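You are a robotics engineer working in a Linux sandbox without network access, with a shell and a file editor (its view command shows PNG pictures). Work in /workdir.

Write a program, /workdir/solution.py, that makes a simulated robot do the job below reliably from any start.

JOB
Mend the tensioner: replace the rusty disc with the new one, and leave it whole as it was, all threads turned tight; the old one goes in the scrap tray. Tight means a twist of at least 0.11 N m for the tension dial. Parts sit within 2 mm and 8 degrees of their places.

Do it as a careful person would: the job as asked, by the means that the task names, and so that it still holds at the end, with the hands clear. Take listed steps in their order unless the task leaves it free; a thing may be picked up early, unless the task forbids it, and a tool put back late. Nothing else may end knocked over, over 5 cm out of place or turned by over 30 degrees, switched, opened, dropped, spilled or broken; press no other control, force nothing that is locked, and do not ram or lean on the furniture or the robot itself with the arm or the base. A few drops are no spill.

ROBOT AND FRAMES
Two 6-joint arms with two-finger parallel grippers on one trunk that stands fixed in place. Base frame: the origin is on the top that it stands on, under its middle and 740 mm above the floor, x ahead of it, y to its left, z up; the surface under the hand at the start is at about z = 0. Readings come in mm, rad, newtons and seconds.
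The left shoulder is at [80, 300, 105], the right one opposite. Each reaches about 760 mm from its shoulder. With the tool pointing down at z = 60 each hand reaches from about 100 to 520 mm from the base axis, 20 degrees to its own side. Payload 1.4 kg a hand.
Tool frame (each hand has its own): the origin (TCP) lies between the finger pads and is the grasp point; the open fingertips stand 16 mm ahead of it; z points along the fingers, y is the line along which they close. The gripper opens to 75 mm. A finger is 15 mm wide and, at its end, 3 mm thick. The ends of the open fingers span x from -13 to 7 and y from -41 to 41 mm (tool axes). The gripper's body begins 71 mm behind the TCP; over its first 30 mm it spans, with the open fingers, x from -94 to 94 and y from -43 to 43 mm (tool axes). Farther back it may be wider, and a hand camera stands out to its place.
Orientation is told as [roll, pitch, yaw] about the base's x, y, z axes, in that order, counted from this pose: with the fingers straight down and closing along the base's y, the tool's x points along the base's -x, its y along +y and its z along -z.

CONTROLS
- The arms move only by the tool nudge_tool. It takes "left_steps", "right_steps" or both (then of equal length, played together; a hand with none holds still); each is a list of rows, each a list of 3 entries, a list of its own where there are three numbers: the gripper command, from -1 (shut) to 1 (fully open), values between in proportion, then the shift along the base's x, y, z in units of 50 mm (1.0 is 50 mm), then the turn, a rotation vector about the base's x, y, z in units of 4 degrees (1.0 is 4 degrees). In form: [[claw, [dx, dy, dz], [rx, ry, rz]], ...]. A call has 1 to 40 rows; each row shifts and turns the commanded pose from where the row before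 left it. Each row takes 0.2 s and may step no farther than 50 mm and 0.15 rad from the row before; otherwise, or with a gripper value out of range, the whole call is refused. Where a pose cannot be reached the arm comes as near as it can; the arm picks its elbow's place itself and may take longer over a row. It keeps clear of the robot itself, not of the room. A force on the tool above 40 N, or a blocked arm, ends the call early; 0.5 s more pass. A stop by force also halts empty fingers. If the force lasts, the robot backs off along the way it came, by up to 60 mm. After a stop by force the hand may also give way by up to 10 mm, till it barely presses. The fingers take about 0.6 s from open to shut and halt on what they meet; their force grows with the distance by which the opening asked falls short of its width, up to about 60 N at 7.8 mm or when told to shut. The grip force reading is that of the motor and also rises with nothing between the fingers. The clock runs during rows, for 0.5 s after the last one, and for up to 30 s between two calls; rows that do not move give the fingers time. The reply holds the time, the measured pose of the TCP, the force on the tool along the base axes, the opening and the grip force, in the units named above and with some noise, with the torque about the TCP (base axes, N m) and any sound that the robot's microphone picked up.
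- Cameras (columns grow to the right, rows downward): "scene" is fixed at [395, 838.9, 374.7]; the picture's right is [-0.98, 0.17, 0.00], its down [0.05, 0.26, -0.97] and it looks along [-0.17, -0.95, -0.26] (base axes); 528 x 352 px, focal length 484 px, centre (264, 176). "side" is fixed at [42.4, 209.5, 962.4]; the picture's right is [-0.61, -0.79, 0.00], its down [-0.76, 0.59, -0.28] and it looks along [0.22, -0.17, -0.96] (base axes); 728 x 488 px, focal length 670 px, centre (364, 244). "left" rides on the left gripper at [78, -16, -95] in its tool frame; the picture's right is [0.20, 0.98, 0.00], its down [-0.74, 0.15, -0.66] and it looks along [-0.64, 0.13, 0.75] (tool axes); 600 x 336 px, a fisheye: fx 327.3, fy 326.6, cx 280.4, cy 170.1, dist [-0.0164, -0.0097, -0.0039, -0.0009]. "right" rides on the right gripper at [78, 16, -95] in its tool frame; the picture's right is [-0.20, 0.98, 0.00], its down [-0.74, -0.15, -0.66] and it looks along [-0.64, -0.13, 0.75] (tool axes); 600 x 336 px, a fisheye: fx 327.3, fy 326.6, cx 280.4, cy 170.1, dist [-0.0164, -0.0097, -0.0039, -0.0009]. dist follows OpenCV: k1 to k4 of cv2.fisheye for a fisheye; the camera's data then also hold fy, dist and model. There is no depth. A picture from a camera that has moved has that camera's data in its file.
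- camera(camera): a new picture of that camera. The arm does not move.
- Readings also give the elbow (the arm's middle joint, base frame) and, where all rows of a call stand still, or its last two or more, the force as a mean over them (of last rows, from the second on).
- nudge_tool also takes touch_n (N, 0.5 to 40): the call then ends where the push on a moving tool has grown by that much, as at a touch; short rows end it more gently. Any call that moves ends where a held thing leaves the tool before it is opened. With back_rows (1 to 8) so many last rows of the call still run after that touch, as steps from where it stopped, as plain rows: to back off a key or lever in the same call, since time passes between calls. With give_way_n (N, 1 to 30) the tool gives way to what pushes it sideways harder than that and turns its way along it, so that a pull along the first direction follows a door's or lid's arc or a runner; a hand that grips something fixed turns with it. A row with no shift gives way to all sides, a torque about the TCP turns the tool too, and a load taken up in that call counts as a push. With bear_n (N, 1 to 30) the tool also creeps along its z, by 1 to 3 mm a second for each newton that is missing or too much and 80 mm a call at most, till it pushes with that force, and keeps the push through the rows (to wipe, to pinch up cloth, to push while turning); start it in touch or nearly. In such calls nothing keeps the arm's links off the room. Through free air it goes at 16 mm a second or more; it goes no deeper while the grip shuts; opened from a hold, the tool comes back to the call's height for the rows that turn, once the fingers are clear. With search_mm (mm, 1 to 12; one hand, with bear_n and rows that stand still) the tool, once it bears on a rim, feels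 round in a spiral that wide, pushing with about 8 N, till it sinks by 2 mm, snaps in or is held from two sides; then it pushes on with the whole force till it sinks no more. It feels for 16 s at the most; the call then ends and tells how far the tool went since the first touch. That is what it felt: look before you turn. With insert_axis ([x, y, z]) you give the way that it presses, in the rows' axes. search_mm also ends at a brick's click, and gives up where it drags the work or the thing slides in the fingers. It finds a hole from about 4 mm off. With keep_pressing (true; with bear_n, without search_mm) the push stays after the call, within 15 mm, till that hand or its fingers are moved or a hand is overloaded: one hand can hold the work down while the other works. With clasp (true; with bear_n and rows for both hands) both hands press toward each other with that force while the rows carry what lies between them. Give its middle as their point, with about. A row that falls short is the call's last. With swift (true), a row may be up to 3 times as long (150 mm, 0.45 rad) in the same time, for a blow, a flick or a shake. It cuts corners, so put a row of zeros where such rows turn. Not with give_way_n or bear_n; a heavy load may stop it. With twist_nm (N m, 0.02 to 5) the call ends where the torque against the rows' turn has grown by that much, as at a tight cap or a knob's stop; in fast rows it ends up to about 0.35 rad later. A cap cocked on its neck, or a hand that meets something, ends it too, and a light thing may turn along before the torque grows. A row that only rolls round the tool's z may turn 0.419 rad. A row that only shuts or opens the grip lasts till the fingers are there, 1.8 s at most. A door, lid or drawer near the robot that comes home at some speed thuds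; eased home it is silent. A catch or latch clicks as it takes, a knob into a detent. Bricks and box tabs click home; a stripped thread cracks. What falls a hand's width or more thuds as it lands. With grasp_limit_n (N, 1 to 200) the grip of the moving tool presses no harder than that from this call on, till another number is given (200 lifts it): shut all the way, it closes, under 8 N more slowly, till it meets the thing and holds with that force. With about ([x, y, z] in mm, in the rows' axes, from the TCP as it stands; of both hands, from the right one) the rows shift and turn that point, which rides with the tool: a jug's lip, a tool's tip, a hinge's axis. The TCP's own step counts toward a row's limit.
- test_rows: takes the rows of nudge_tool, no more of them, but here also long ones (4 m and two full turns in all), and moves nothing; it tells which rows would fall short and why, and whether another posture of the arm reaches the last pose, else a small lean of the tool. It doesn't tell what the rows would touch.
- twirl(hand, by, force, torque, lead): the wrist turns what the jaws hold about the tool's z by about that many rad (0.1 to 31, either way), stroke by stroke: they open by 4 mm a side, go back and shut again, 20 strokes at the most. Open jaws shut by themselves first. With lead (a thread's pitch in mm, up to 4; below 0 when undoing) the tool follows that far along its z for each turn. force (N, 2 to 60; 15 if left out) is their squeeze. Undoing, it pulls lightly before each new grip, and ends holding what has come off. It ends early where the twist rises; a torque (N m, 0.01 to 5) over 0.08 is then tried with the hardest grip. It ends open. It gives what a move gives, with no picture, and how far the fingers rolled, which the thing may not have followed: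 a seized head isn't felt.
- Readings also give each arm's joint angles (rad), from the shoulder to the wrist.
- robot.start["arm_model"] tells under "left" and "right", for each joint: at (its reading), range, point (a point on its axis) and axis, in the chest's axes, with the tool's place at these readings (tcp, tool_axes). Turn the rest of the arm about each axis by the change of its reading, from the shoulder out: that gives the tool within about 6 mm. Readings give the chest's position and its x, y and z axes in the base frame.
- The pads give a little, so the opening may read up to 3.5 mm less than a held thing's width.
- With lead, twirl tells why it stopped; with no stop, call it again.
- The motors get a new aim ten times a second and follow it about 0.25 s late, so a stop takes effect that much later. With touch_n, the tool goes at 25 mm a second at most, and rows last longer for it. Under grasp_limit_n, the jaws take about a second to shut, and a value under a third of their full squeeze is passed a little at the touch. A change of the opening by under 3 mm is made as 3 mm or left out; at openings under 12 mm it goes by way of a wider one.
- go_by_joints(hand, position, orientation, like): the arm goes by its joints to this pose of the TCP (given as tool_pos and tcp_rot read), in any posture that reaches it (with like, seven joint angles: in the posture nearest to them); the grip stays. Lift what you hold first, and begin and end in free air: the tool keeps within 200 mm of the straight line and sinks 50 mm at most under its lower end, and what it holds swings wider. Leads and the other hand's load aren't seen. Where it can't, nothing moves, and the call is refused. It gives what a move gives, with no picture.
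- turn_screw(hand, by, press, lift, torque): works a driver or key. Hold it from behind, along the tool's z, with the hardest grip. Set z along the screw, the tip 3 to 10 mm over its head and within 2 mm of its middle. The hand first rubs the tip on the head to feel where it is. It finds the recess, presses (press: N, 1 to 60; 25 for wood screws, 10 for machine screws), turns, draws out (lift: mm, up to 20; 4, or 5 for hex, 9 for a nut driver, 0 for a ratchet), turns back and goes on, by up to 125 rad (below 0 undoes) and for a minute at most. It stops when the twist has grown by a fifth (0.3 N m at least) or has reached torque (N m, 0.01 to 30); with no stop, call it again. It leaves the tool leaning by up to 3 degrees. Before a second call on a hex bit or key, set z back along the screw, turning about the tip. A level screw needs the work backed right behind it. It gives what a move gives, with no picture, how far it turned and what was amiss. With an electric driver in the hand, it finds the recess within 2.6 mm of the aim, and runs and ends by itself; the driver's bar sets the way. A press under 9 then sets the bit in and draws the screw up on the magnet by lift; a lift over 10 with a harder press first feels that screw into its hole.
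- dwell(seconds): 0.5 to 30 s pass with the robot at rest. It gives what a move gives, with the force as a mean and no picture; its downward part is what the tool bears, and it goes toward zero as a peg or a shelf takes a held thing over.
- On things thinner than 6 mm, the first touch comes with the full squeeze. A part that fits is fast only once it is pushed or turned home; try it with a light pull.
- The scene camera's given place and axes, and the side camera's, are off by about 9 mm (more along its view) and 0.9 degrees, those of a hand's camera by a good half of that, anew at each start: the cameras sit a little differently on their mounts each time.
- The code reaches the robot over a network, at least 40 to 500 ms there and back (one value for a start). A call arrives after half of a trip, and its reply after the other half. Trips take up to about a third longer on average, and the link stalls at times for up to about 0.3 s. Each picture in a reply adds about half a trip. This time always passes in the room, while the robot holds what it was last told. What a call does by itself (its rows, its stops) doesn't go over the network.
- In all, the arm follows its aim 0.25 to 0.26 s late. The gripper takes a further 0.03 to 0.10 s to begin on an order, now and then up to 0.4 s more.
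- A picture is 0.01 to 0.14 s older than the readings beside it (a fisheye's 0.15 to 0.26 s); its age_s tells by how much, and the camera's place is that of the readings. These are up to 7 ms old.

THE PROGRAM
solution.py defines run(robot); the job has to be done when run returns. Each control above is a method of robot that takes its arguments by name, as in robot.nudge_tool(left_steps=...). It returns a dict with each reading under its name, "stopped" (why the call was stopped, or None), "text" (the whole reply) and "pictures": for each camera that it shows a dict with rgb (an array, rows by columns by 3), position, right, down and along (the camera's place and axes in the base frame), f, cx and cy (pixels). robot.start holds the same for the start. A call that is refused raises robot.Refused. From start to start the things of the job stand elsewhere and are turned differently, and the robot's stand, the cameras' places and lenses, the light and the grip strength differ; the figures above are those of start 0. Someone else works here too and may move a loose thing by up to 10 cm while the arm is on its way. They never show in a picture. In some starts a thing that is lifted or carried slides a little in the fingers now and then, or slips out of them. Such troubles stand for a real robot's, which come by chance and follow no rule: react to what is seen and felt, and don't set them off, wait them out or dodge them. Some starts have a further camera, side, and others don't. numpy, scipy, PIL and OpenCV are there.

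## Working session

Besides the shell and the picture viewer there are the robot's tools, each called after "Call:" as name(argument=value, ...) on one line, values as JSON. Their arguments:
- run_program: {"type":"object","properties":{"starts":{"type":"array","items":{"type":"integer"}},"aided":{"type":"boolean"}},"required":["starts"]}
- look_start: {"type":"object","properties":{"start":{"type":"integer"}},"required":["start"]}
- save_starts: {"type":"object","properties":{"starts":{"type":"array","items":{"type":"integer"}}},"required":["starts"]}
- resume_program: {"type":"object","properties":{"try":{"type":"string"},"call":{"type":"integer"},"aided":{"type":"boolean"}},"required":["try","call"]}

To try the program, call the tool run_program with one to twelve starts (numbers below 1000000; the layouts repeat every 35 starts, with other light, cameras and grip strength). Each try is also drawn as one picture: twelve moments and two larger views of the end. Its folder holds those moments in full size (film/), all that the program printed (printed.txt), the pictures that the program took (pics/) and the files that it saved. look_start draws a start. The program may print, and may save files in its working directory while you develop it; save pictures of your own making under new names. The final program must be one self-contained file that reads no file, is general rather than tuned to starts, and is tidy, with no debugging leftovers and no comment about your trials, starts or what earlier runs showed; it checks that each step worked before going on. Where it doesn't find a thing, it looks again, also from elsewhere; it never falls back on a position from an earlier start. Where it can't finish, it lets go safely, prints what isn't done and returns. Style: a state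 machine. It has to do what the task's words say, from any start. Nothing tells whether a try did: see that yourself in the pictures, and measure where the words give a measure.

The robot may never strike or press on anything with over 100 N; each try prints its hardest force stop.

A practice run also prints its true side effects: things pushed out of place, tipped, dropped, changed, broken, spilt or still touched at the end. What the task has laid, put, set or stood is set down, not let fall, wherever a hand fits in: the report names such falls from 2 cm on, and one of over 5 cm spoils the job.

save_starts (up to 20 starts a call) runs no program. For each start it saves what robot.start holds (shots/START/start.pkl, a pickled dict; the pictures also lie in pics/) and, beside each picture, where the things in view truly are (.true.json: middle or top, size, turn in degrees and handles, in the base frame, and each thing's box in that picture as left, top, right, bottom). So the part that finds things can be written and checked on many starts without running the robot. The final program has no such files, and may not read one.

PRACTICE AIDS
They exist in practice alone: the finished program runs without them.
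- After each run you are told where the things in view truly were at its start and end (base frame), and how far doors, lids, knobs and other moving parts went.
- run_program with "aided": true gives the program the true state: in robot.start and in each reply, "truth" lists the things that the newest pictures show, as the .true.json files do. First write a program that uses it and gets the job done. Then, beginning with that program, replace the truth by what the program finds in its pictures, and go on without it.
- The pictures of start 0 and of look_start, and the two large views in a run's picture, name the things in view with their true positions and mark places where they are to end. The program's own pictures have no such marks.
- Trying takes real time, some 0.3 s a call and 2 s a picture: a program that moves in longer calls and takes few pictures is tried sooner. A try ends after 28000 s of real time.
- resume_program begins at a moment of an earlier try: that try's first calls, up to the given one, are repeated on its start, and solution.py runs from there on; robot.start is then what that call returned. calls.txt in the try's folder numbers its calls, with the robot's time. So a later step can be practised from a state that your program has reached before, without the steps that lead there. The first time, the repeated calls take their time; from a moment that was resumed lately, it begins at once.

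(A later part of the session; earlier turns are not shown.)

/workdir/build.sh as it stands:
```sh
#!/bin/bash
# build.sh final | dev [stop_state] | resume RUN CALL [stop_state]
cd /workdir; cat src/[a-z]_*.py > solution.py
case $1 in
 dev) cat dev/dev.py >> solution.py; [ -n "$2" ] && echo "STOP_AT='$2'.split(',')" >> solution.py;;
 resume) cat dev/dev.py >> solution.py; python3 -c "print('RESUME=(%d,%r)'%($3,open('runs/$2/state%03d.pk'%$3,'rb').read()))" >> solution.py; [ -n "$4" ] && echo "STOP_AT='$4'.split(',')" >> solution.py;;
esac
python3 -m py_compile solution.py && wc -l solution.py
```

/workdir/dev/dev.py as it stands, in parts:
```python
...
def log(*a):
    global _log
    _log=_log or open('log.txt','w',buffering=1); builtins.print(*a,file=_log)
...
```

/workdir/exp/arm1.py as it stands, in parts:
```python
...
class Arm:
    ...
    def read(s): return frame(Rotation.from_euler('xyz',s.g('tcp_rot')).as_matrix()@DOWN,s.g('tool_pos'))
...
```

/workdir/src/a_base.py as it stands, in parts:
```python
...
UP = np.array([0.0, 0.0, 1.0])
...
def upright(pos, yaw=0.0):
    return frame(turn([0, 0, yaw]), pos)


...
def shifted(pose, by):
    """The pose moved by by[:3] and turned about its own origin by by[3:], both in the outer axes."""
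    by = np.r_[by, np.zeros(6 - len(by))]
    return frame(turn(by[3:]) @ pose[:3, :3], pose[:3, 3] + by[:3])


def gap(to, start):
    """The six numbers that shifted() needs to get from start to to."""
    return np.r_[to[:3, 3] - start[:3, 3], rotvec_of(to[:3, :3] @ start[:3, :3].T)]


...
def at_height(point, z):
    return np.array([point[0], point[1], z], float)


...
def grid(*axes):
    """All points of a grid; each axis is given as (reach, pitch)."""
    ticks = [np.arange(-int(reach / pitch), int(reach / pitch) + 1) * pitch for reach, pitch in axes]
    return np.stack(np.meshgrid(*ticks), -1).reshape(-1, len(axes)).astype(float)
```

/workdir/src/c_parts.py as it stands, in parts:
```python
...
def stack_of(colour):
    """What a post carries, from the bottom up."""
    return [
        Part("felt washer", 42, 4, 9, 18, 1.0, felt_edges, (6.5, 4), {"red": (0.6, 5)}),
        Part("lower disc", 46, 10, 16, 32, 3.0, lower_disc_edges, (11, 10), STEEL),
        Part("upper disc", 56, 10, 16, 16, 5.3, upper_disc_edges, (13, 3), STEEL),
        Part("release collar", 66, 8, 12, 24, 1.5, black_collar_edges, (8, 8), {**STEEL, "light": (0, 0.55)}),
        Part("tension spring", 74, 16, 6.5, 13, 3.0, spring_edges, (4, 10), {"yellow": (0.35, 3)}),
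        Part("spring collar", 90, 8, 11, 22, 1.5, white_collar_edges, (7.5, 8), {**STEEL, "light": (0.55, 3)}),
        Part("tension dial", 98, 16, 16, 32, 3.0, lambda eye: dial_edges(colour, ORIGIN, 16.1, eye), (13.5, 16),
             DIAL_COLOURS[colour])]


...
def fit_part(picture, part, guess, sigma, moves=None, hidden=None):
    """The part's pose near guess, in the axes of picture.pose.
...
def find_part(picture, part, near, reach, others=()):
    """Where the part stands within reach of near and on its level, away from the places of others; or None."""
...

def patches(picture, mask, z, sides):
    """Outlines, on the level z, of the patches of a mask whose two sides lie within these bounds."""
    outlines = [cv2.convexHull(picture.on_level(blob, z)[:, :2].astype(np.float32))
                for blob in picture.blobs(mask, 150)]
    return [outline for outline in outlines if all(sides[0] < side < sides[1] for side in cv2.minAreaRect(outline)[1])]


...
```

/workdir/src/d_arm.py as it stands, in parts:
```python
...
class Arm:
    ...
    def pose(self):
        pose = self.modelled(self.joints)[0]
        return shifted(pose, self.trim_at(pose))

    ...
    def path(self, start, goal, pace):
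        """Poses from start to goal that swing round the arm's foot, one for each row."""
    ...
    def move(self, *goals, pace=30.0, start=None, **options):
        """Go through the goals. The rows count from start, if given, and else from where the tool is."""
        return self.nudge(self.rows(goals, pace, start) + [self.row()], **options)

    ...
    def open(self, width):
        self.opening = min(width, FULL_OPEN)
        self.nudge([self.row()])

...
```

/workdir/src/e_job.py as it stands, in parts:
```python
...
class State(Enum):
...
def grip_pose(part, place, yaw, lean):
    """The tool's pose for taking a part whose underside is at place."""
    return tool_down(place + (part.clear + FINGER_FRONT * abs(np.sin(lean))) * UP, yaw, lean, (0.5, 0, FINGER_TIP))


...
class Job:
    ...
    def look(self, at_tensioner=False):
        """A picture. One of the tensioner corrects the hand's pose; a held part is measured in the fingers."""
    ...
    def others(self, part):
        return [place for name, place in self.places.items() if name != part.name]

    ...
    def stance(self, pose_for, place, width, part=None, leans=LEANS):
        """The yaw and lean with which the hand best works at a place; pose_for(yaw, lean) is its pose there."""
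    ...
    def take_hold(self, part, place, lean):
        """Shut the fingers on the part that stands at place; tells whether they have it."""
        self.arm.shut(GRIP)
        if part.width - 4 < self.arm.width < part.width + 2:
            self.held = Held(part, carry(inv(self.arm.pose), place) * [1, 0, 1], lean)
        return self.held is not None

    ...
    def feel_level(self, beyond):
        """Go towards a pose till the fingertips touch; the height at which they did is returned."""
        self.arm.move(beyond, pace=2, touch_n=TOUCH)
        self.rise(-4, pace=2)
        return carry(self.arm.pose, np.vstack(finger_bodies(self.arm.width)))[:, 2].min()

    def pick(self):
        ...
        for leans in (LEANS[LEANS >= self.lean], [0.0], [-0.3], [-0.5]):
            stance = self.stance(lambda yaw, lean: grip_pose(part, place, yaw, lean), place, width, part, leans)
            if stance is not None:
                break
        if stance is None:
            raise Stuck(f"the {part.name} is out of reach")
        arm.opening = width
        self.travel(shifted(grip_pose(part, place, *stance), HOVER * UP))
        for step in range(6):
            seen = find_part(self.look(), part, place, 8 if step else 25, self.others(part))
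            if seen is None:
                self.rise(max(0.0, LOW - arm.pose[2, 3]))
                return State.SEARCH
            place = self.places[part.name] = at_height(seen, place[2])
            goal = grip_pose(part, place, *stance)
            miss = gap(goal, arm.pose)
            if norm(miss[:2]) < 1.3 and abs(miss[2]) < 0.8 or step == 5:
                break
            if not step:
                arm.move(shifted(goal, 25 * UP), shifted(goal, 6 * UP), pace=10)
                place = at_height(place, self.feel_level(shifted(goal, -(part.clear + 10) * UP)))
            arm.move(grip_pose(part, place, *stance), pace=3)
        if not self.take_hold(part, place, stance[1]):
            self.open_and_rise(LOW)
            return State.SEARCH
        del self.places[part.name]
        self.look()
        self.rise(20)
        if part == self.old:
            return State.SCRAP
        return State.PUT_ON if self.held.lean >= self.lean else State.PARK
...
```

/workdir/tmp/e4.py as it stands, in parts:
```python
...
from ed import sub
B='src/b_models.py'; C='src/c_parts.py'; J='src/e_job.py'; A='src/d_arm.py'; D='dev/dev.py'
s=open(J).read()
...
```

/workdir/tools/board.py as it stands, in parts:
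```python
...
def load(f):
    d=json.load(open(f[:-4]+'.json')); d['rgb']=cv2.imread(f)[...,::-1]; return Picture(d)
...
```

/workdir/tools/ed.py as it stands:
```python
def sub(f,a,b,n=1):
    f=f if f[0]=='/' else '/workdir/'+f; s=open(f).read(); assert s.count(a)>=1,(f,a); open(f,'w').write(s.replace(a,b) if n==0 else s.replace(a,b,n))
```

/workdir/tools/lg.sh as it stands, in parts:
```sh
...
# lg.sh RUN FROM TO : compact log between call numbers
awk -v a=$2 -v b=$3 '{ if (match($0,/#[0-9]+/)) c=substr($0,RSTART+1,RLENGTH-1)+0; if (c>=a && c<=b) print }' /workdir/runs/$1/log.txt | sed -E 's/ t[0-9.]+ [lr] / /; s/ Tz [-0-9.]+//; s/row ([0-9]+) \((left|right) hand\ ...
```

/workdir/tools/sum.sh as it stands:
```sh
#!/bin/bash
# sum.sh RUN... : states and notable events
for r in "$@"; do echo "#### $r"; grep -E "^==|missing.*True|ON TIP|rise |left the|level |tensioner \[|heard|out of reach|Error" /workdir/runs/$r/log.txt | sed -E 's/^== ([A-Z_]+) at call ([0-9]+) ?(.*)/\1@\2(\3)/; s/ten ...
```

Call:
resume_program(try="032_start11", call=483, aided=true)

```text
start 11: the program ran to its end; ended at 723 s after 56 calls; force stops 0; side effects: none; picture: runs/033_start11/film.png
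truly, at the start (base frame, mm): 
truly, at the end (base frame, mm): new disc middle [363.0, -186.0, 51.0], turned -40.0 degrees; disc middle [363.0, -186.0, 61.0], turned -36.0 degrees; release collar middle [363.0, -186.0, 70.0], turned -46.0 degrees; tension spring middle [363.0, -186.0, 82.0], turned -47.0 degrees; disc middle [422.0, -245.0, 51.0], turned -45.0 degrees; disc middle [422.0, -245.0, 61.0], turned -45.0 degrees; release collar middle [422.0, -245.0, 70.0], turned -45.0 degrees; tension spring middle [422.0, -245.0, 82.0], turned -45.0 degrees; spring collar middle [422.0, -245.0, 94.0], turned -45.0 degrees; tension dial middle [363.0, -186.0, 106.0], turned 31.0 degrees; tension dial middle [422.0, -245.0, 106.0], turned -45.0 degrees; rusty disc middle [592.0, -361.0, 9.0], turned -85.0 degrees; scrap tray top [576.0, -357.0, 4.0], turned -45.0 degrees; spares rest middle [237.0, -110.0, 8.0], turned -14.0 degrees; leaflet middle [588.0, -29.0, 133.0], turned -62.0 degrees; scrap tray middle [576.0, -357.0, 10.0], turned -45.0 degrees
start roll 45.9 Tz -0.02 [(56.0, 106.0), (-45.0, 106.0), (56.0, 106.0), (-45.0, 106.0)] 
0 roll 45.6 Tz 0.12 [(56.0, 106.0), (-45.0, 106.0), (56.0, 106.0), (-45.0, 106.0)] 
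1 roll 44.0 Tz 0.1 [(55.0, 106.0), (-45.0, 106.0), (55.0, 106.0), (-45.0, 106.0)] 
2 roll 42.3 Tz 0.11 [(53.0, 106.0), (-45.0, 106.0), (53.0, 106.0), (-45.0, 106.0)] 
3 roll 40.1 Tz 0.17 [(51.0, 106.0), (-45.0, 106.0), (51.0, 106.0), (-45.0, 106.0)] 
4 roll 38.4 Tz 0.14 [(49.0, 106.0), (-45.0, 106.0), (49.0, 106.0), (-45.0, 106.0)] 
5 roll 36.9 Tz 0.22 [(48.0, 106.0), (-45.0, 106.0), (48.0, 106.0), (-45.0, 106.0)] 
6 roll 35.0 Tz 0.25 [(46.0, 106.0), (-45.0, 106.0), (46.0, 106.0), (-45.0, 106.0)] 
7 roll 33.1 Tz 0.29 [(44.0, 106.0), (-45.0, 106.0), (44.0, 106.0), (-45.0, 106.0)] 
8 roll 31.5 Tz 0.24 [(42.0, 106.0), (-45.0, 106.0), (42.0, 106.0), (-45.0, 106.0)] 
9 roll 29.6 Tz 0.28 [(41.0, 106.0), (-45.0, 106.0), (41.0, 106.0), (-45.0, 106.0)] 
10 roll 28.0 Tz 0.3 [(39.0, 106.0), (-45.0, 106.0), (39.0, 106.0), (-45.0, 106.0)] 
11 roll 26.1 Tz 0.33 [(37.0, 106.0), (-45.0, 106.0), (37.0, 106.0), (-45.0, 106.0)] 
12 roll 24.2 Tz 0.38 [(36.0, 106.0), (-45.0, 106.0), (36.0, 106.0), (-45.0, 106.0)] 
13 roll 22.6 Tz 0.33 [(34.0, 106.0), (-45.0, 106.0), (34.0, 106.0), (-45.0, 106.0)] 
14 roll 20.7 Tz 0.41 [(32.0, 106.0), (-45.0, 106.0), (32.0, 106.0), (-45.0, 106.0)] 
15 roll 19.3 Tz 0.55 [(31.0, 106.0), (-45.0, 106.0), (31.0, 106.0), (-45.0, 106.0)] 
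open roll 16.0 Tz 0.02 [(31.0, 106.0), (-45.0, 106.0), (31.0, 106.0), (-45.0, 106.0)] 
Not done: the dial has not been turned tight.
```

```bash
cd /workdir && ./build.sh dev
```

```text
1589 solution.py
```

Call:
run_program(starts=[47,55,56,57,59,60,61,62,63,65,66,67], aided=true)

```text
start 47: the program ran to its end; ended at 709 s after 443 calls; force stops 0; side effects: none; picture: runs/034_start47/film.png
truly, at the start (base frame, mm): new disc middle [258.0, 353.0, 13.0], turned -91.0 degrees; disc middle [275.0, 162.0, 61.0], turned -90.0 degrees; release collar middle [275.0, 162.0, 70.0], turned -90.0 degrees; felt washer middle [275.0, 78.0, 44.0], turned -90.0 degrees; disc middle [275.0, 78.0, 51.0], turned -90.0 degrees; disc middle [275.0, 78.0, 61.0], turned -90.0 degrees; release collar middle [275.0, 78.0, 70.0], turned -90.0 degrees; tension spring middle [275.0, 78.0, 82.0], turned -90.0 degrees; spring collar middle [275.0, 78.0, 94.0], turned -90.0 degrees; tension dial middle [275.0, 162.0, 106.0], turned -90.0 degrees; tension dial middle [275.0, 78.0, 106.0], turned -90.0 degrees; rusty disc middle [275.0, 162.0, 51.0], turned -90.0 degrees; scrap tray top [305.0, -110.0, 4.0], turned -90.0 degrees; leaflet middle [545.0, 82.0, 133.0], turned -74.0 degrees; spares rest middle [258.0, 353.0, 8.0], turned -91.0 degrees; scrap tray middle [305.0, -110.0, 10.0], turned -90.0 degrees
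truly, at the end (base frame, mm): felt washer middle [275.0, 162.0, 44.0], turned -101.0 degrees; new disc middle [275.0, 162.0, 51.0], turned -140.0 degrees; disc middle [275.0, 162.0, 61.0], turned -101.0 degrees; release collar middle [275.0, 162.0, 70.0], turned -86.0 degrees; tension spring middle [275.0, 162.0, 82.0], turned -90.0 degrees; spring collar middle [275.0, 162.0, 94.0], turned -89.0 degrees; felt washer middle [275.0, 78.0, 44.0], turned -90.0 degrees; disc middle [275.0, 78.0, 51.0], turned -90.0 degrees; disc middle [275.0, 78.0, 61.0], turned -90.0 degrees; release collar middle [275.0, 78.0, 70.0], turned -90.0 degrees; tension spring middle [275.0, 78.0, 82.0], turned -90.0 degrees; spring collar middle [275.0, 78.0, 94.0], turned -90.0 degrees; tension dial middle [275.0, 162.0, 106.0], turned -23.0 degrees; tension dial middle [275.0, 78.0, 106.0], turned -90.0 degrees; rusty disc middle [305.0, -110.0, 9.0], turned -127.0 degrees; scrap tray top [305.0, -110.0, 4.0], turned -90.0 degrees
The tensioner is mended.

start 55: the program ran to its end; ended at 821 s after 421 calls; force stops 0; side effects: none; picture: runs/034_start55/film.png
truly, at the start (base frame, mm): 
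truly, at the end (base frame, mm): new disc middle [225.0, 212.0, 51.0], turned -65.0 degrees; disc middle [225.0, 212.0, 61.0], turned -109.0 degrees; release collar middle [225.0, 212.0, 70.0], turned -88.0 degrees; tension spring middle [225.0, 212.0, 82.0], turned -90.0 degrees; felt washer middle [225.0, 128.0, 44.0], turned -90.0 degrees; disc middle [225.0, 128.0, 51.0], turned -90.0 degrees; disc middle [225.0, 128.0, 61.0], turned -90.0 degrees; release collar middle [225.0, 128.0, 70.0], turned -90.0 degrees; tension spring middle [225.0, 128.0, 82.0], turned -90.0 degrees; spring collar middle [225.0, 128.0, 94.0], turned -90.0 degrees; tension dial middle [225.0, 212.0, 106.0], turned -20.0 degrees; tension dial middle [225.0, 128.0, 106.0], turned -90.0 degrees; rusty disc middle [258.0, -62.0, 9.0], turned -134.0 degrees; scrap tray top [255.0, -60.0, 4.0], turned -90.0 degrees; thread cone middle [600.0, -325.0, 57.0], turned -20.0 degrees; thread cone middle [625.0, -250.0, 57.0], turned -90.0 degrees
The tensioner is mended.

start 56: the program ran to its end; ended at 785 s after 452 calls; force stops 0; side effects: none; picture: runs/034_start56/film.png
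truly, at the start (base frame, mm): felt washer middle [292.0, -115.0, 44.0], turned -45.0 degrees; new disc middle [191.0, 21.0, 13.0], turned -72.0 degrees; disc middle [292.0, -115.0, 61.0], turned -45.0 degrees; release collar middle [292.0, -115.0, 70.0], turned -45.0 degrees; tension spring middle [292.0, -115.0, 82.0], turned -45.0 degrees; spring collar middle [292.0, -115.0, 94.0], turned -45.0 degrees; disc middle [351.0, -175.0, 51.0], turned -45.0 degrees; disc middle [351.0, -175.0, 61.0], turned -45.0 degrees; release collar middle [351.0, -175.0, 70.0], turned -45.0 degrees; tension spring middle [351.0, -175.0, 82.0], turned -45.0 degrees; tension dial middle [292.0, -115.0, 106.0], turned -45.0 degrees; tension dial middle [351.0, -175.0, 106.0], turned -45.0 degrees; rusty disc middle [292.0, -115.0, 51.0], turned -45.0 degrees; scrap tray top [506.0, -286.0, 4.0], turned -45.0 degrees; scrap tray middle [506.0, -286.0, 10.0], turned -45.0 degrees; leaflet middle [502.0, -22.0, 133.0], turned -44.0 degrees
truly, at the end (base frame, mm): 
The tensioner is mended.

start 57: the program ran to its end; ended at 636 s after 424 calls; force stops 0; side effects: none; picture: runs/034_start57/film.png
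truly, at the start (base frame, mm): new disc middle [303.0, 336.0, 13.0], turned -55.0 degrees; disc middle [275.0, 212.0, 61.0], turned -90.0 degrees; release collar middle [275.0, 212.0, 70.0], turned -90.0 degrees; tension spring middle [275.0, 212.0, 82.0], turned -90.0 degrees; felt washer middle [275.0, 128.0, 44.0], turned -90.0 degrees; disc middle [275.0, 128.0, 51.0], turned -90.0 degrees; disc middle [275.0, 128.0, 61.0], turned -90.0 degrees; release collar middle [275.0, 128.0, 70.0], turned -90.0 degrees; tension spring middle [275.0, 128.0, 82.0], turned -90.0 degrees; tension dial middle [275.0, 212.0, 106.0], turned -90.0 degrees; tension dial middle [275.0, 128.0, 106.0], turned -90.0 degrees; rusty disc middle [275.0, 212.0, 51.0], turned -90.0 degrees; scrap tray top [305.0, -60.0, 4.0], turned -90.0 degrees; spares rest middle [303.0, 336.0, 8.0], turned -55.0 degrees; thread cone middle [650.0, -325.0, 57.0], turned -20.0 degrees; scrap tray middle [305.0, -60.0, 10.0], turned -90.0 degrees
truly, at the end (base frame, mm): 
The tensioner is mended.

start 59: the program ran to its end; ended at 654 s after 437 calls; force stops 0; side effects: none; picture: runs/034_start59/film.png
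truly, at the start (base frame, mm): felt washer middle [275.0, 162.0, 44.0], turned -90.0 degrees; new disc middle [251.0, 302.0, 13.0], turned -125.0 degrees; disc middle [275.0, 162.0, 61.0], turned -90.0 degrees; release collar middle [275.0, 162.0, 70.0], turned -90.0 degrees; tension spring middle [275.0, 162.0, 82.0], turned -90.0 degrees; spring collar middle [275.0, 162.0, 94.0], turned -90.0 degrees; disc middle [275.0, 78.0, 51.0], turned -90.0 degrees; disc middle [275.0, 78.0, 61.0], turned -90.0 degrees; release collar middle [275.0, 78.0, 70.0], turned -90.0 degrees; tension spring middle [275.0, 78.0, 82.0], turned -90.0 degrees; spring collar middle [275.0, 78.0, 94.0], turned -90.0 degrees; tension dial middle [275.0, 162.0, 106.0], turned -90.0 degrees; tension dial middle [275.0, 78.0, 106.0], turned -90.0 degrees; rusty disc middle [275.0, 162.0, 51.0], turned -90.0 degrees; scrap tray top [305.0, -110.0, 4.0], turned -90.0 degrees; spares rest middle [251.0, 302.0, 8.0], turned -125.0 degrees
truly, at the end (base frame, mm): 
The tensioner is mended.

start 60: the program ran to its end; ended at 706 s after 459 calls; force stops 0; side effects: none; picture: runs/034_start60/film.png
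truly, at the start (base frame, mm): felt washer middle [275.0, 162.0, 44.0], turned -90.0 degrees; new disc middle [290.0, 315.0, 13.0], turned -117.0 degrees; disc middle [275.0, 162.0, 61.0], turned -90.0 degrees; release collar middle [275.0, 162.0, 70.0], turned -90.0 degrees; tension spring middle [275.0, 162.0, 82.0], turned -90.0 degrees; spring collar middle [275.0, 162.0, 94.0], turned -90.0 degrees; disc middle [275.0, 78.0, 51.0], turned -90.0 degrees; disc middle [275.0, 78.0, 61.0], turned -90.0 degrees; release collar middle [275.0, 78.0, 70.0], turned -90.0 degrees; tension spring middle [275.0, 78.0, 82.0], turned -90.0 degrees; spring collar middle [275.0, 78.0, 94.0], turned -90.0 degrees; tension dial middle [275.0, 162.0, 106.0], turned -90.0 degrees; tension dial middle [275.0, 78.0, 106.0], turned -90.0 degrees; rusty disc middle [275.0, 162.0, 51.0], turned -90.0 degrees; scrap tray top [305.0, -110.0, 4.0], turned -90.0 degrees; spares rest middle [290.0, 315.0, 8.0], turned -117.0 degrees
truly, at the end (base frame, mm): felt washer middle [275.0, 162.0, 44.0], turned -98.0 degrees; new disc middle [275.0, 162.0, 51.0], turned -155.0 degrees; disc middle [275.0, 162.0, 61.0], turned -98.0 degrees; release collar middle [275.0, 162.0, 70.0], turned -79.0 degrees; tension spring middle [275.0, 162.0, 82.0], turned -80.0 degrees; spring collar middle [275.0, 162.0, 94.0], turned -90.0 degrees; felt washer middle [275.0, 78.0, 44.0], turned -90.0 degrees; disc middle [275.0, 78.0, 51.0], turned -90.0 degrees; disc middle [275.0, 78.0, 61.0], turned -90.0 degrees; release collar middle [275.0, 78.0, 70.0], turned -90.0 degrees; tension spring middle [275.0, 78.0, 82.0], turned -90.0 degrees; spring collar middle [275.0, 78.0, 94.0], turned -90.0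 degrees; tension dial middle [275.0, 162.0, 106.0], turned -24.0 degrees; tension dial middle [275.0, 78.0, 106.0], turned -90.0 degrees; rusty disc middle [307.0, -110.0, 9.0], turned -124.0 degrees; scrap tray top [305.0, -110.0, 4.0], turned -90.0 degrees
The tensioner is mended.

start 61: the program ran to its end; ended at 647 s after 428 calls; force stops 0; side effects: none; picture: runs/034_start61/film.png
truly, at the start (base frame, mm): felt washer middle [309.0, 132.0, 44.0], turned -135.0 degrees; new disc middle [310.0, 316.0, 13.0], turned -118.0 degrees; disc middle [309.0, 132.0, 61.0], turned -135.0 degrees; release collar middle [309.0, 132.0, 70.0], turned -135.0 degrees; tension spring middle [309.0, 132.0, 82.0], turned -135.0 degrees; spring collar middle [309.0, 132.0, 94.0], turned -135.0 degrees; disc middle [250.0, 73.0, 61.0], turned -135.0 degrees; release collar middle [250.0, 73.0, 70.0], turned -135.0 degrees; tension dial middle [309.0, 132.0, 106.0], turned -135.0 degrees; tension dial middle [250.0, 73.0, 106.0], turned -135.0 degrees; rusty disc middle [309.0, 132.0, 51.0], turned -135.0 degrees; scrap tray top [138.0, -81.0, 4.0], turned -135.0 degrees; spares rest middle [310.0, 316.0, 8.0], turned -118.0 degrees; leaflet middle [527.0, -10.0, 133.0], turned -143.0 degrees; thread cone middle [265.0, -477.0, 57.0], turned -135.0 degrees; scrap tray middle [138.0, -81.0, 10.0], turned -135.0 degrees
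truly, at the end (base frame, mm): felt washer middle [309.0, 133.0, 44.0], turned -138.0 degrees; new disc middle [309.0, 132.0, 51.0], turned -156.0 degrees; disc middle [309.0, 133.0, 61.0], turned -138.0 degrees; release collar middle [309.0, 132.0, 70.0], turned -138.0 degrees; tension spring middle [309.0, 132.0, 82.0], turned -137.0 degrees; spring collar middle [309.0, 133.0, 94.0], turned -137.0 degrees; felt washer middle [250.0, 73.0, 44.0], turned -135.0 degrees; disc middle [250.0, 73.0, 51.0], turned -135.0 degrees; disc middle [250.0, 73.0, 61.0], turned -135.0 degrees; release collar middle [250.0, 73.0, 70.0], turned -135.0 degrees; tension spring middle [250.0, 73.0, 82.0], turned -135.0 degrees; spring collar middle [250.0, 73.0, 94.0], turned -135.0 degrees; tension dial middle [309.0, 132.0, 106.0], turned -69.0 degrees; tension dial middle [250.0, 73.0, 106.0], turned -135.0 degrees; rusty disc middle [140.0, -83.0, 9.0], turned 136.0 degrees; scrap tray top [138.0, -81.0, 4.0], turned -135.0 degrees
The tensioner is mended.

start 62: the program ran to its end; ended at 694 s after 487 calls; force stops 0; side effects: none; picture: runs/034_start62/film.png
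truly, at the start (base frame, mm): 
truly, at the end (base frame, mm): felt washer middle [309.0, 133.0, 44.0], turned -147.0 degrees; new disc middle [309.0, 133.0, 51.0], turned 173.0 degrees; disc middle [309.0, 133.0, 61.0], turned -108.0 degrees; release collar middle [309.0, 132.0, 70.0], turned -138.0 degrees; tension spring middle [309.0, 132.0, 82.0], turned -156.0 degrees; spring collar middle [309.0, 132.0, 94.0], turned -139.0 degrees; felt washer middle [250.0, 73.0, 44.0], turned -135.0 degrees; disc middle [250.0, 73.0, 51.0], turned -135.0 degrees; disc middle [250.0, 73.0, 61.0], turned -135.0 degrees; release collar middle [250.0, 73.0, 70.0], turned -135.0 degrees; tension spring middle [250.0, 73.0, 82.0], turned -135.0 degrees; spring collar middle [250.0, 73.0, 94.0], turned -135.0 degrees; tension dial middle [309.0, 132.0, 106.0], turned -65.0 degrees; tension dial middle [250.0, 73.0, 106.0], turned -135.0 degrees; rusty disc middle [138.0, -83.0, 9.0], turned 130.0 degrees; scrap tray top [138.0, -81.0, 4.0], turned -135.0 degrees
The tensioner is mended.

start 63: the program ran to its end; ended at 782 s after 431 calls; force stops 0; side effects: none; picture: runs/034_start63/film.png
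truly, at the start (base frame, mm): 
truly, at the end (base frame, mm): felt washer middle [309.0, 133.0, 44.0], turned -136.0 degrees; new disc middle [309.0, 132.0, 51.0], turned -173.0 degrees; disc middle [309.0, 132.0, 61.0], turned -157.0 degrees; release collar middle [309.0, 133.0, 70.0], turned -136.0 degrees; tension spring middle [309.0, 132.0, 82.0], turned -139.0 degrees; spring collar middle [309.0, 133.0, 94.0], turned -138.0 degrees; felt washer middle [250.0, 73.0, 44.0], turned -135.0 degrees; disc middle [250.0, 73.0, 51.0], turned -135.0 degrees; disc middle [250.0, 73.0, 61.0], turned -135.0 degrees; release collar middle [250.0, 73.0, 70.0], turned -135.0 degrees; tension spring middle [250.0, 73.0, 82.0], turned -135.0 degrees; spring collar middle [250.0, 73.0, 94.0], turned -135.0 degrees; tension dial middle [309.0, 132.0, 106.0], turned -71.0 degrees; tension dial middle [250.0, 73.0, 106.0], turned -135.0 degrees; rusty disc middle [137.0, -88.0, 9.0], turned 136.0 degrees; scrap tray top [138.0, -81.0, 4.0], turned -135.0 degrees
The tensioner is mended.

start 65: the program ran to its end; ended at 758 s after 400 calls; force stops 0; side effects: none; picture: runs/034_start65/film.png
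truly, at the start (base frame, mm): 
truly, at the end (base frame, mm): felt washer middle [309.0, 132.0, 44.0], turned -133.0 degrees; new disc middle [309.0, 132.0, 51.0], turned -174.0 degrees; disc middle [309.0, 133.0, 61.0], turned -157.0 degrees; release collar middle [309.0, 133.0, 70.0], turned -137.0 degrees; tension spring middle [309.0, 133.0, 82.0], turned -135.0 degrees; spring collar middle [309.0, 132.0, 94.0], turned -138.0 degrees; felt washer middle [250.0, 73.0, 44.0], turned -135.0 degrees; disc middle [250.0, 73.0, 51.0], turned -135.0 degrees; disc middle [250.0, 73.0, 61.0], turned -135.0 degrees; release collar middle [250.0, 73.0, 70.0], turned -135.0 degrees; tension spring middle [250.0, 73.0, 82.0], turned -135.0 degrees; spring collar middle [250.0, 73.0, 94.0], turned -135.0 degrees; tension dial middle [309.0, 132.0, 106.0], turned -71.0 degrees; tension dial middle [250.0, 73.0, 106.0], turned -135.0 degrees; rusty disc middle [138.0, -85.0, 9.0], turned 140.0 degrees; scrap tray top [138.0, -81.0, 4.0], turned -135.0 degrees
The tensioner is mended.

start 66: the program ran to its end; ended at 727 s after 436 calls; force stops 0; side effects: none; picture: runs/034_start66/film.png
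truly, at the start (base frame, mm): 
truly, at the end (base frame, mm): 
The tensioner is mended.

start 67: the program ran to its end; ended at 880 s after 632 calls; force stops 0; side effects: none; picture: runs/034_start67/film.png
truly, at the start (base frame, mm): felt washer middle [309.0, 132.0, 44.0], turned -135.0 degrees; new disc middle [401.0, 237.0, 13.0], turned -140.0 degrees; disc middle [309.0, 132.0, 61.0], turned -135.0 degrees; release collar middle [309.0, 132.0, 70.0], turned -135.0 degrees; tension spring middle [309.0, 132.0, 82.0], turned -135.0 degrees; spring collar middle [309.0, 132.0, 94.0], turned -135.0 degrees; felt washer middle [250.0, 73.0, 44.0], turned -135.0 degrees; disc middle [250.0, 73.0, 51.0], turned -135.0 degrees; disc middle [250.0, 73.0, 61.0], turned -135.0 degrees; release collar middle [250.0, 73.0, 70.0], turned -135.0 degrees; tension spring middle [250.0, 73.0, 82.0], turned -135.0 degrees; spring collar middle [250.0, 73.0, 94.0], turned -135.0 degrees; tension dial middle [309.0, 132.0, 106.0], turned -135.0 degrees; tension dial middle [250.0, 73.0, 106.0], turned -135.0 degrees; rusty disc middle [309.0, 132.0, 51.0], turned -135.0 degrees; scrap tray top [138.0, -81.0, 4.0], turned -135.0 degrees
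truly, at the end (base frame, mm): 
Stopped in PICK: too many attempts
Not done: the stack is not built up with the new disc; the dial has not been turned tight.
```

```bash
cd /workdir && OMP_NUM_THREADS=1 python3 tools/bm.py $(cd runs; ls -d 034*)
```

```text
034_start47 scene 48mm 16.0deg (0.30,0.25); side 1mm -0.0deg (0.64,0.70)
034_start55 scene 0mm 0.2deg (0.62,0.86); side 0mm 0.0deg (0.46,0.78)
034_start56 scene 0mm -0.1deg (0.72,0.73); side 0mm -0.0deg (0.69,0.69)
034_start57 scene 0mm 0.0deg (0.75,0.84); side 0mm -0.1deg (0.69,0.69)
034_start59 scene 7mm -1.3deg (0.37,0.62); side 2mm 0.1deg (0.53,0.86)
034_start60 scene 1mm 0.1deg (0.59,0.76); side 0mm -0.0deg (0.86,0.87)
034_start61 scene 5mm 0.2deg (0.44,0.69); side 0mm -0.1deg (0.83,0.84)
034_start62 scene 1mm -0.0deg (0.59,0.59); side 0mm -0.1deg (0.79,0.79)
034_start63 scene 1mm 0.0deg (0.48,0.85); side 2mm -0.0deg (0.51,0.83)
034_start65 scene 0mm 0.0deg (0.61,0.62); side 0mm 0.1deg (0.54,0.87)
034_start66 scene 0mm -0.0deg (0.78,0.80); side 2mm -0.1deg (0.50,0.71)
034_start67 scene 0mm 0.0deg (0.80,0.80); side 2mm 0.0deg (0.51,0.52)
```

```bash
cd /workdir && tools/sum.sh 034_start67 | cut -c1-2300; n=$(grep -n "== PICK" runs/034_start67/log.txt | tail -2 | head -1 | cut -d: -f1); sed -n "$((n-12)),$((n+28))p" runs/034_start67/log.txt | sed -E 's/ t[0-9.]+ [lr] / /; s/ Tz [-0-9.]+//' | cut -c1-150
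```

```text
#### 034_start67
SURVEY@0 CALIBRATE@2 lean 0.0 UNSCREW@18 PARK@79(dial) TAKE_OFF@87 PARK@100(spring collar) TAKE_OFF@108 PARK@121(spring) TAKE_OFF@129 PARK@140(release collar) TAKE_OFF@148 missing rusty disc True 12 0.0 SHAKE_OFF@160(upper disc) TAKE_OFF@162 PARK@177(upper disc) TAKE_OFF@185 SCRAP@203(rusty disc) SEARCH@215(new disc) PICK@218(new disc) level 9.29 /8.87 PUT_ON@233(new disc) ON TIP 109.74 [ 0.66 -1.75 21.41] ON TIP 107.73 [ 0.55 -0.79 21.15] PICK@279(upper disc) level 0.71 /0.35 PUT_ON@292(upper disc) PICK@311(release collar) level 0.85 /1.45 PUT_ON@330(release collar) PICK@349(spring) level 1.19 /0.9 PUT_ON@364(spring) PICK@374(spring collar) level 1.09 /0.98 SEARCH@383(spring collar) PICK@386(spring collar) level 1.08 /0.96 SEARCH@395(spring collar) PICK@398(spring collar) level 1.09 /0.94 SEARCH@407(spring collar) PICK@410(spring collar) level 0.95 /0.96 SEARCH@419(spring collar) PICK@422(spring collar) level 0.84 /0.97 SEARCH@431(spring collar) PICK@434(spring collar) level 1.08 /0.96 SEARCH@443(spring collar) PICK@446(spring collar) level 0.98 /0.95 SEARCH@459(spring collar) PICK@462(spring collar) level 0.88 /0.98 SEARCH@473(spring collar) PICK@476(spring collar) level 1.03 /0.97 SEARCH@485(spring collar) PICK@488(spring collar) level 0.97 /0.96 SEARCH@499(spring collar) PICK@502(spring collar) level 1.12 /0.97 SEARCH@513(spring collar) PICK@516(spring collar) level 1.06 /0.96 SEARCH@525(spring collar) PICK@528(spring collar) level 1.14 /0.96 SEARCH@537(spring collar) PICK@540(spring collar) level 1.05 /0.96 SEARCH@549(spring collar) PICK@552(spring collar) level 0.99 /0.95 SEARCH@561(spring collar) PICK@564(spring collar) level 0.87 /0.97 SEARCH@573(spring collar) PICK@576(spring collar) level 1.11 /0.97 SEARCH@585(spring collar) PICK@588(spring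 collar) level 1.1 /0.96 SEARCH@599(spring collar) PICK@602(spring collar) level 1.1 /0.95 SEARCH@611(spring collar) PICK@614(spring collar) level 0.96 /0.96 SEARCH@623(spring collar) LET_GO@626 RETREAT@626 
  #595 n3 [309.3 293.5  17.4] tilt [0.3 0. ] F [2.0, 0.6, 2.2] w 41.8 
    #596 look
    find spring collar [305.71 294.19   1.1 ] 8 -> [306.51 295.62   0.97] (49, 0.94)
  #597 n3 [306.9 295.9  17.4] tilt [0.3 0.1] F [0.9, -0.2, 1.0] w 41.8 
    #598 look
    find spring collar [306.51 295.62   1.1 ] 8 -> None (22, 0.42)
  #599 n7 [303.4 294.9  65.8] tilt [-0.7  0. ] F [0.5, -0.4, -0.3] w 41.8 
== SEARCH at call 599 spring collar
  #601 n6 [276.7 310.3 150.6] tilt [0.1 0.1] F [0.0, -0.2, 0.1] w 74.8 
    #602 look
    find spring collar [382.42 234.53   8.95] 22 -> None (22, 0.42)
    find spring collar [306.51 295.62   0.98] 150 -> [303.94 294.97   0.95] (0, 0.0)
== PICK at call 602 spring collar
    stance [303.94 294.97   0.95] [0. 0.]
  #604 n6 [303.9 295.3  68.8] tilt [ 0.3 -0. ] F [0.2, 0.3, 0.7] w 42.0 
    #605 look
    find spring collar [303.94 294.97   0.95] 25 -> [305.94 294.16   0.94] (47, 0.9)
  #606 n6 [305.9 293.6  22.9] tilt [0.3 0. ] F [0.0, 0.8, 0.4] w 42.0 
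  #607 n9 [305.1 294.   17.5] tilt [0.2 0. ] F [0.4, 0.1, 1.5] w 42.0 touch_n=3.0 row 6 (left hand): the force on the tool changed by as much as w
  #608 n4 [305.2 294.3  17.1] tilt [-0.1 -0.1] F [-0.8, -0.7, 1.9] w 42.0 
    level 1.1 expected 0.95
  #609 n2 [305.2 294.1  17.3] tilt [-0.2  0.1] F [-0.2, 0.3, 0.8] w 42.0 
    #610 look
    find spring collar [305.94 294.16   1.1 ] 8 -> None (24, 0.46)
  #611 n7 [306.5 293.2  65.3] tilt [-0.4  0.1] F [0.4, 0.7, -0.4] w 42.0 
== SEARCH at call 611 spring collar
  #613 n6 [272.3 308.1 151. ] tilt [-0.1 -0. ] F [0.9, -0.8, 0.7] w 75.0 
    #614 look
    find spring collar [382.14 234.32   8.95] 22 -> None (24, 0.46)
    find spring collar [305.94 294.16   0.98] 150 -> [303.81 294.76   0.96] (0, 0.0)
== PICK at call 614 spring collar
    stance [303.81 294.76   0.96] [0. 0.]
  #616 n6 [306.9 295.1  65.4] tilt [ 0.6 -0. ] F [-0.6, 0.6, 0.7] w 42.0 
    #617 look
    find spring collar [303.81 294.76   0.96] 25 -> [306.09 294.46   0.89] (45, 0.87)
  #618 n6 [305.5 294.5  24.7] tilt [-0.  0.] F [-0.2, 0.4, 0.3] w 42.0 
  #619 n10 [305.7 294.8  17.4] tilt [-0.1  0. ] F [-0.9, 0.0, -0.1] w 42.0 touch_n=3.0 row 6 (left hand): the force on the tool changed by as much as 
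  #620 n4 [305.9 294.4  17. ] tilt [-0.2  0. ] F [-0.7, 0.3, 1.5] w 42.0 
    level 0.96 expected 0.96
  #621 n2 [306.  294.3  17.1] tilt [-0.2  0.1] F [0.2, -0.2, 1.4] w 42.0 
    #622 look
```

```bash
cd /workdir && cat tools/ovp.py; python3 - <<'E'
import cv2,pickle,numpy as np
ims=[]
for c in (596,598,605,610):
    d=pickle.load(open(f'runs/034_start67/{c}.pkl','rb')); im=list(d['pictures'].values())[0]['rgb'][...,::-1]
    ims.append(cv2.resize(im[20:190,190:410],None,fx=3,fy=3,interpolation=cv2.INTER_CUBIC))
cv2.imwrite('tmp/a.png',np.vstack([np.hstack(ims[:2]),np.hstack(ims[2:])]))
E
```

```text
# crops round a part:  ovp.py out cols RUN call[:part name] ...   (part: the held one or the one named, at places[name])
import sys; sys.path.insert(0,'/workdir/tools')
from ovt import *
def parts(colour='yellow'):
    S=stack_of(colour); return {p.name:p for p in S+[rusty(S[1]),S[1]._replace(name='new disc')]}
def draw(p,rgb,part,pose,sc=4,half=50,mark=True,label=''):
    cam=inv(p.pose)@pose
    pts,px,n,ft=lay_edges(p,part.edges(inv(cam)[:3,3]),cam,p.hidden)
    c=p.pixels_of(carry(pose,[0,0,part.height/2])).round().astype(int); lo=np.clip(c-half,0,np.array(p.shape[::-1])-2*half)
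    crop=rgb[lo[1]:lo[1]+2*half,lo[0]:lo[0]+2*half,::-1]/255.
    im=cv2.resize((255*np.clip(crop/np.percentile(rgb,98)*255*.95,0,1)**0.7).astype(np.uint8),None,fx=sc,fy=sc,interpolation=cv2.INTER_CUBIC)
    if mark:
      for k in set(ft):
        s=ft==k; o,st=p.steps(k,px[s],n[s],2)
        for q,oo,ss in zip(px[s],o,st):
            cv2.circle(im,tuple(((q+.5-lo)*sc).astype(int)),1,(0,255,0) if ss>.025 and abs(oo)<.8 else (0,0,255) if ss>.025 else (255,0,255),-1)
    cv2.putText(im,label,(5,15),0,0.5,(0,255,255),1)
    return im
def sheet(out,ims,cols):
    while len(ims)%cols: ims.append(np.zeros_like(ims[0]))
    cv2.imwrite(out,np.vstack([np.hstack(ims[r*cols:(r+1)*cols]) for r in range(len(ims)//cols)]))
if __name__=='__main__':
  ims=[]
  for a in sys.argv[4:]:
    c,_,name=a.partition(':'); d,p,rgb=load(f'runs/{sys.argv[3]}/{int(c):03d}.pkl'); P=parts()
    if name:
        name=[n for n in P if name in n][0]; part=P[name]; g=upright(d['places'][name]); fit=fit_part(p,part,g,[3,3,.3,.01,.01],grid((4,1),(4,1),(0,1)))
    else:
        part=P[d['held'][0]]; g=d['pose']@inv(tool_down(ORIGIN,0,d['held'][2],d['held'][1])); fit=fit_part(p,part,g,[2,2,.15,.03,.03])
    ims.append(draw(p,rgb,part,fit.pose,label=f'{c} {fit.hits} {fit.share:.2f}'))
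  sheet(sys.argv[1],ims,int(sys.argv[2]))
```

View /workdir/tmp/a.png

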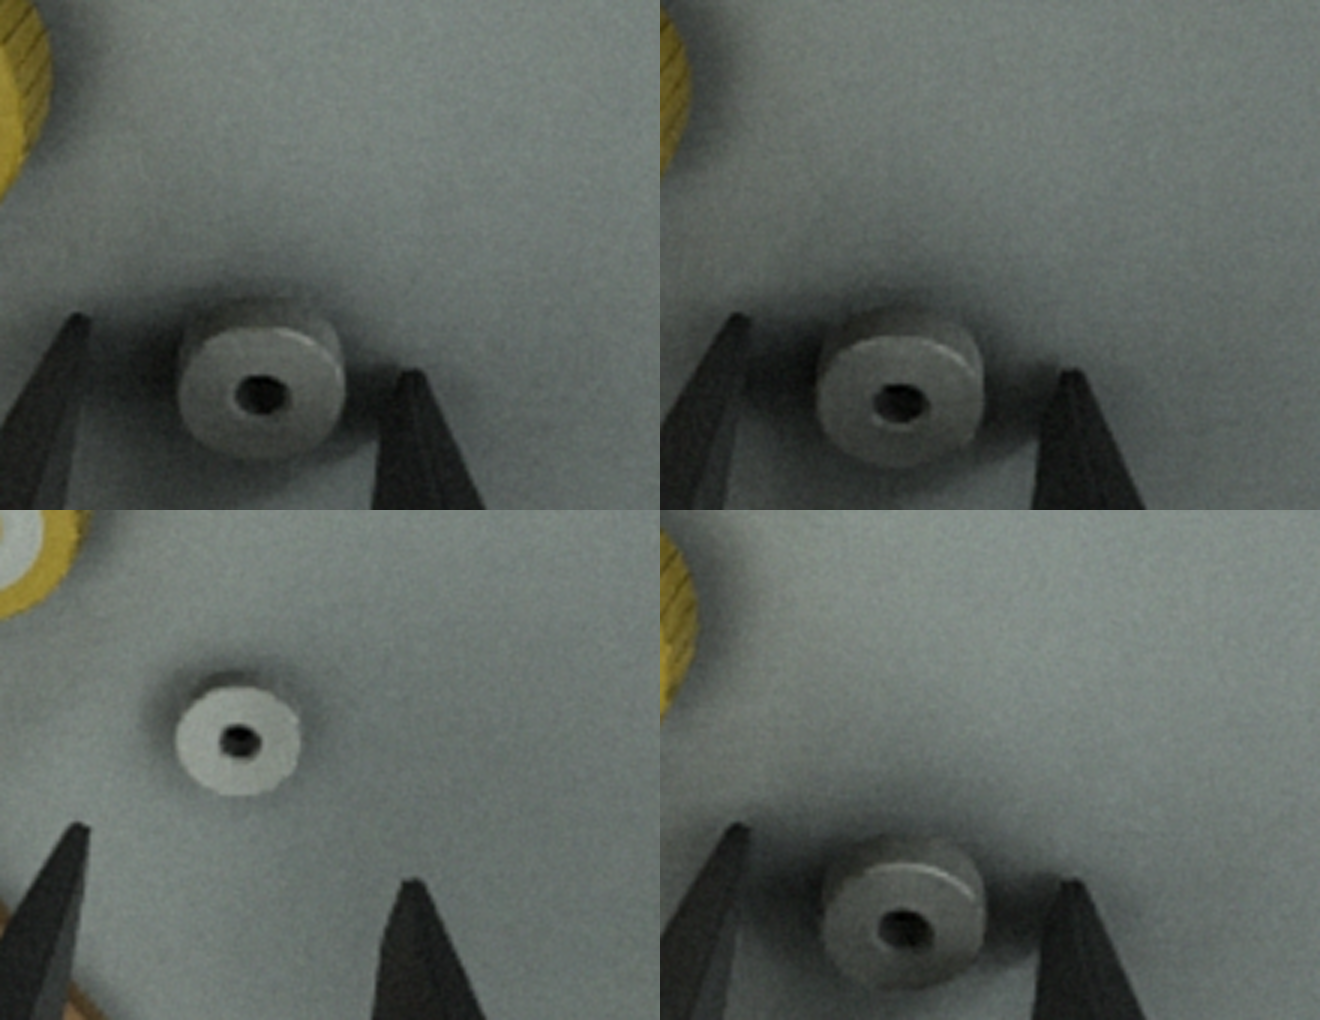

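```bash
cd /workdir && python3 - <<'E'
import sys; sys.path.insert(0,'tools')
from ed import sub
f='src/e_job.py'; s=open(f).read()
def between(a,b):
    i=s.index(a); return s[i:s.index(b,i)]
sub(f,between("        for step in range(6):\n            seen = find_part","        if not self.take_hold(part, place, stance[1])"),'''        place = find_part(self.look(), part, place, 25, self.others(part))
        if place is None:
            return State.SEARCH
        goal = grip_pose(part, place, *stance)
        arm.move(shifted(goal, 25 * UP), shifted(goal, 6 * UP), pace=10)
        place = at_height(place, self.feel_level(shifted(goal, -(part.clear + 10) * UP)))
        for _ in range(5):
            arm.move(grip_pose(part, place, *stance), pace=3)
            place = self.places[part.name] = follow_part(self.look(), part, place)
            miss = gap(grip_pose(part, place, *stance), arm.pose)
            if norm(miss[:2]) < 1.3 and abs(miss[2]) < 0.8:
                break
''')
f='src/c_parts.py'
sub(f,'''def patches(''','''def follow_part(picture, part, place):
    """A better place for a part that was seen at this one; only its edges count, as shadows change its colour."""
    fit = fit_part(picture, part, upright(place), [3, 3, 0.3, 0.01, 0.01], grid((7.5, 1.5), (7.5, 1.5), (0, 1)))
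    return at_height(fit.pose[:3, 3], place[2]) if fit.share > 0.6 else place


def patches(''')
sub(f,'"light": (0.55, 3)','"light": (0.45, 3)')
E
cat >> dev/dev.py <<'E'
_fol=follow_part
def follow_part(p,part,place):
    o=_fol(p,part,place); f=_job[0]._fp; log('    follow',part.name,o-place,f.hits,round(f.share,2)); return o
E
for r in runs/03[0234]_*; do echo $(basename $r) $(tools/sum.sh $(basename $r) | grep -oE "RECOVER@[0-9]+\([a-z ]*\)|SEARCH@[0-9]+\([a-z ]*\)|ON TIP|SHAKE_OFF|out of reach|PUT_ON@[0-9]+\([a-z ]*\)" | sed -E 's/@[0-9]+//; s/PUT_ON\((.)[a-z]* ?(.?).*/\1\2/; s/ON TIP/!/; s/SHAKE_OFF/S/' | head -30| tr '\n' ' '); done | cut -c1-150
```

```text
030_start10 S RECOVER(upper disc) SEARCH(new disc) nd ud rc s) sc d)
030_start11 S out of reach
030_start2 SEARCH(new disc) SEARCH(new disc) nd ud rc s) SEARCH(spring collar) sc d)
030_start3 S SEARCH(new disc) nd ud rc ! s) sc d)
030_start5 S S S S S RECOVER(upper disc) SEARCH(new disc) nd SEARCH(upper disc) ud rc s) sc d)
030_start7 S S S SEARCH(new disc)
030_start8 SEARCH(new disc) nd ! nd ud rc s) sc d) !
030_start9 SEARCH(new disc) nd ud rc SEARCH(spring) s) sc d)
032_start11 S SEARCH(rusty disc) SEARCH(new disc) nd ud rc ! s) sc d)
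032_start13 SEARCH(new disc) nd ud rc s) sc d)
032_start16 SEARCH(new disc) nd ud rc s) sc d)
032_start18 SEARCH(new disc) nd ud rc s) sc d) !
032_start19 RECOVER(release collar) SEARCH(release collar) SEARCH(new disc) nd ud rc s) sc RECOVER(spring collar) SEARCH(spring collar) SEARCH(spring 
032_start23 SEARCH(new disc) nd ud rc s) sc d)
032_start29 S SEARCH(new disc) nd ud rc s) sc d)
032_start7 SEARCH(new disc) nd ud rc s) sc d) !
033_start11
034_start47 S SEARCH(new disc) nd ud SEARCH(release collar) rc s) sc d) ! !
034_start55 S S SEARCH(new disc) nd ud rc s) sc d)
034_start56 S SEARCH(new disc) nd ud rc s) sc ! d) !
034_start57 S SEARCH(new disc) nd ud rc s) sc d)
034_start59 SEARCH(new disc) nd ud rc SEARCH(spring) s) ! sc d)
034_start60 S SEARCH(new disc) nd ! ud rc s) sc d)
034_start61 SEARCH(new disc) nd ud rc ! s) sc d)
034_start62 S SEARCH(new disc) nd out of reach out of reach out of reach ud rc s) sc ! d) !
034_start63 SEARCH(new disc) nd ud rc s) sc d) !
034_start65 SEARCH(new disc) nd ud rc s) sc d)
034_start66 SEARCH(new disc) nd ud rc s) sc d)
034_start67 S SEARCH(new disc) nd ! ! ud rc s) SEARCH(spring collar) SEARCH(spring collar) SEARCH(spring collar) SEARCH(spring collar) SEARCH(spring c
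```

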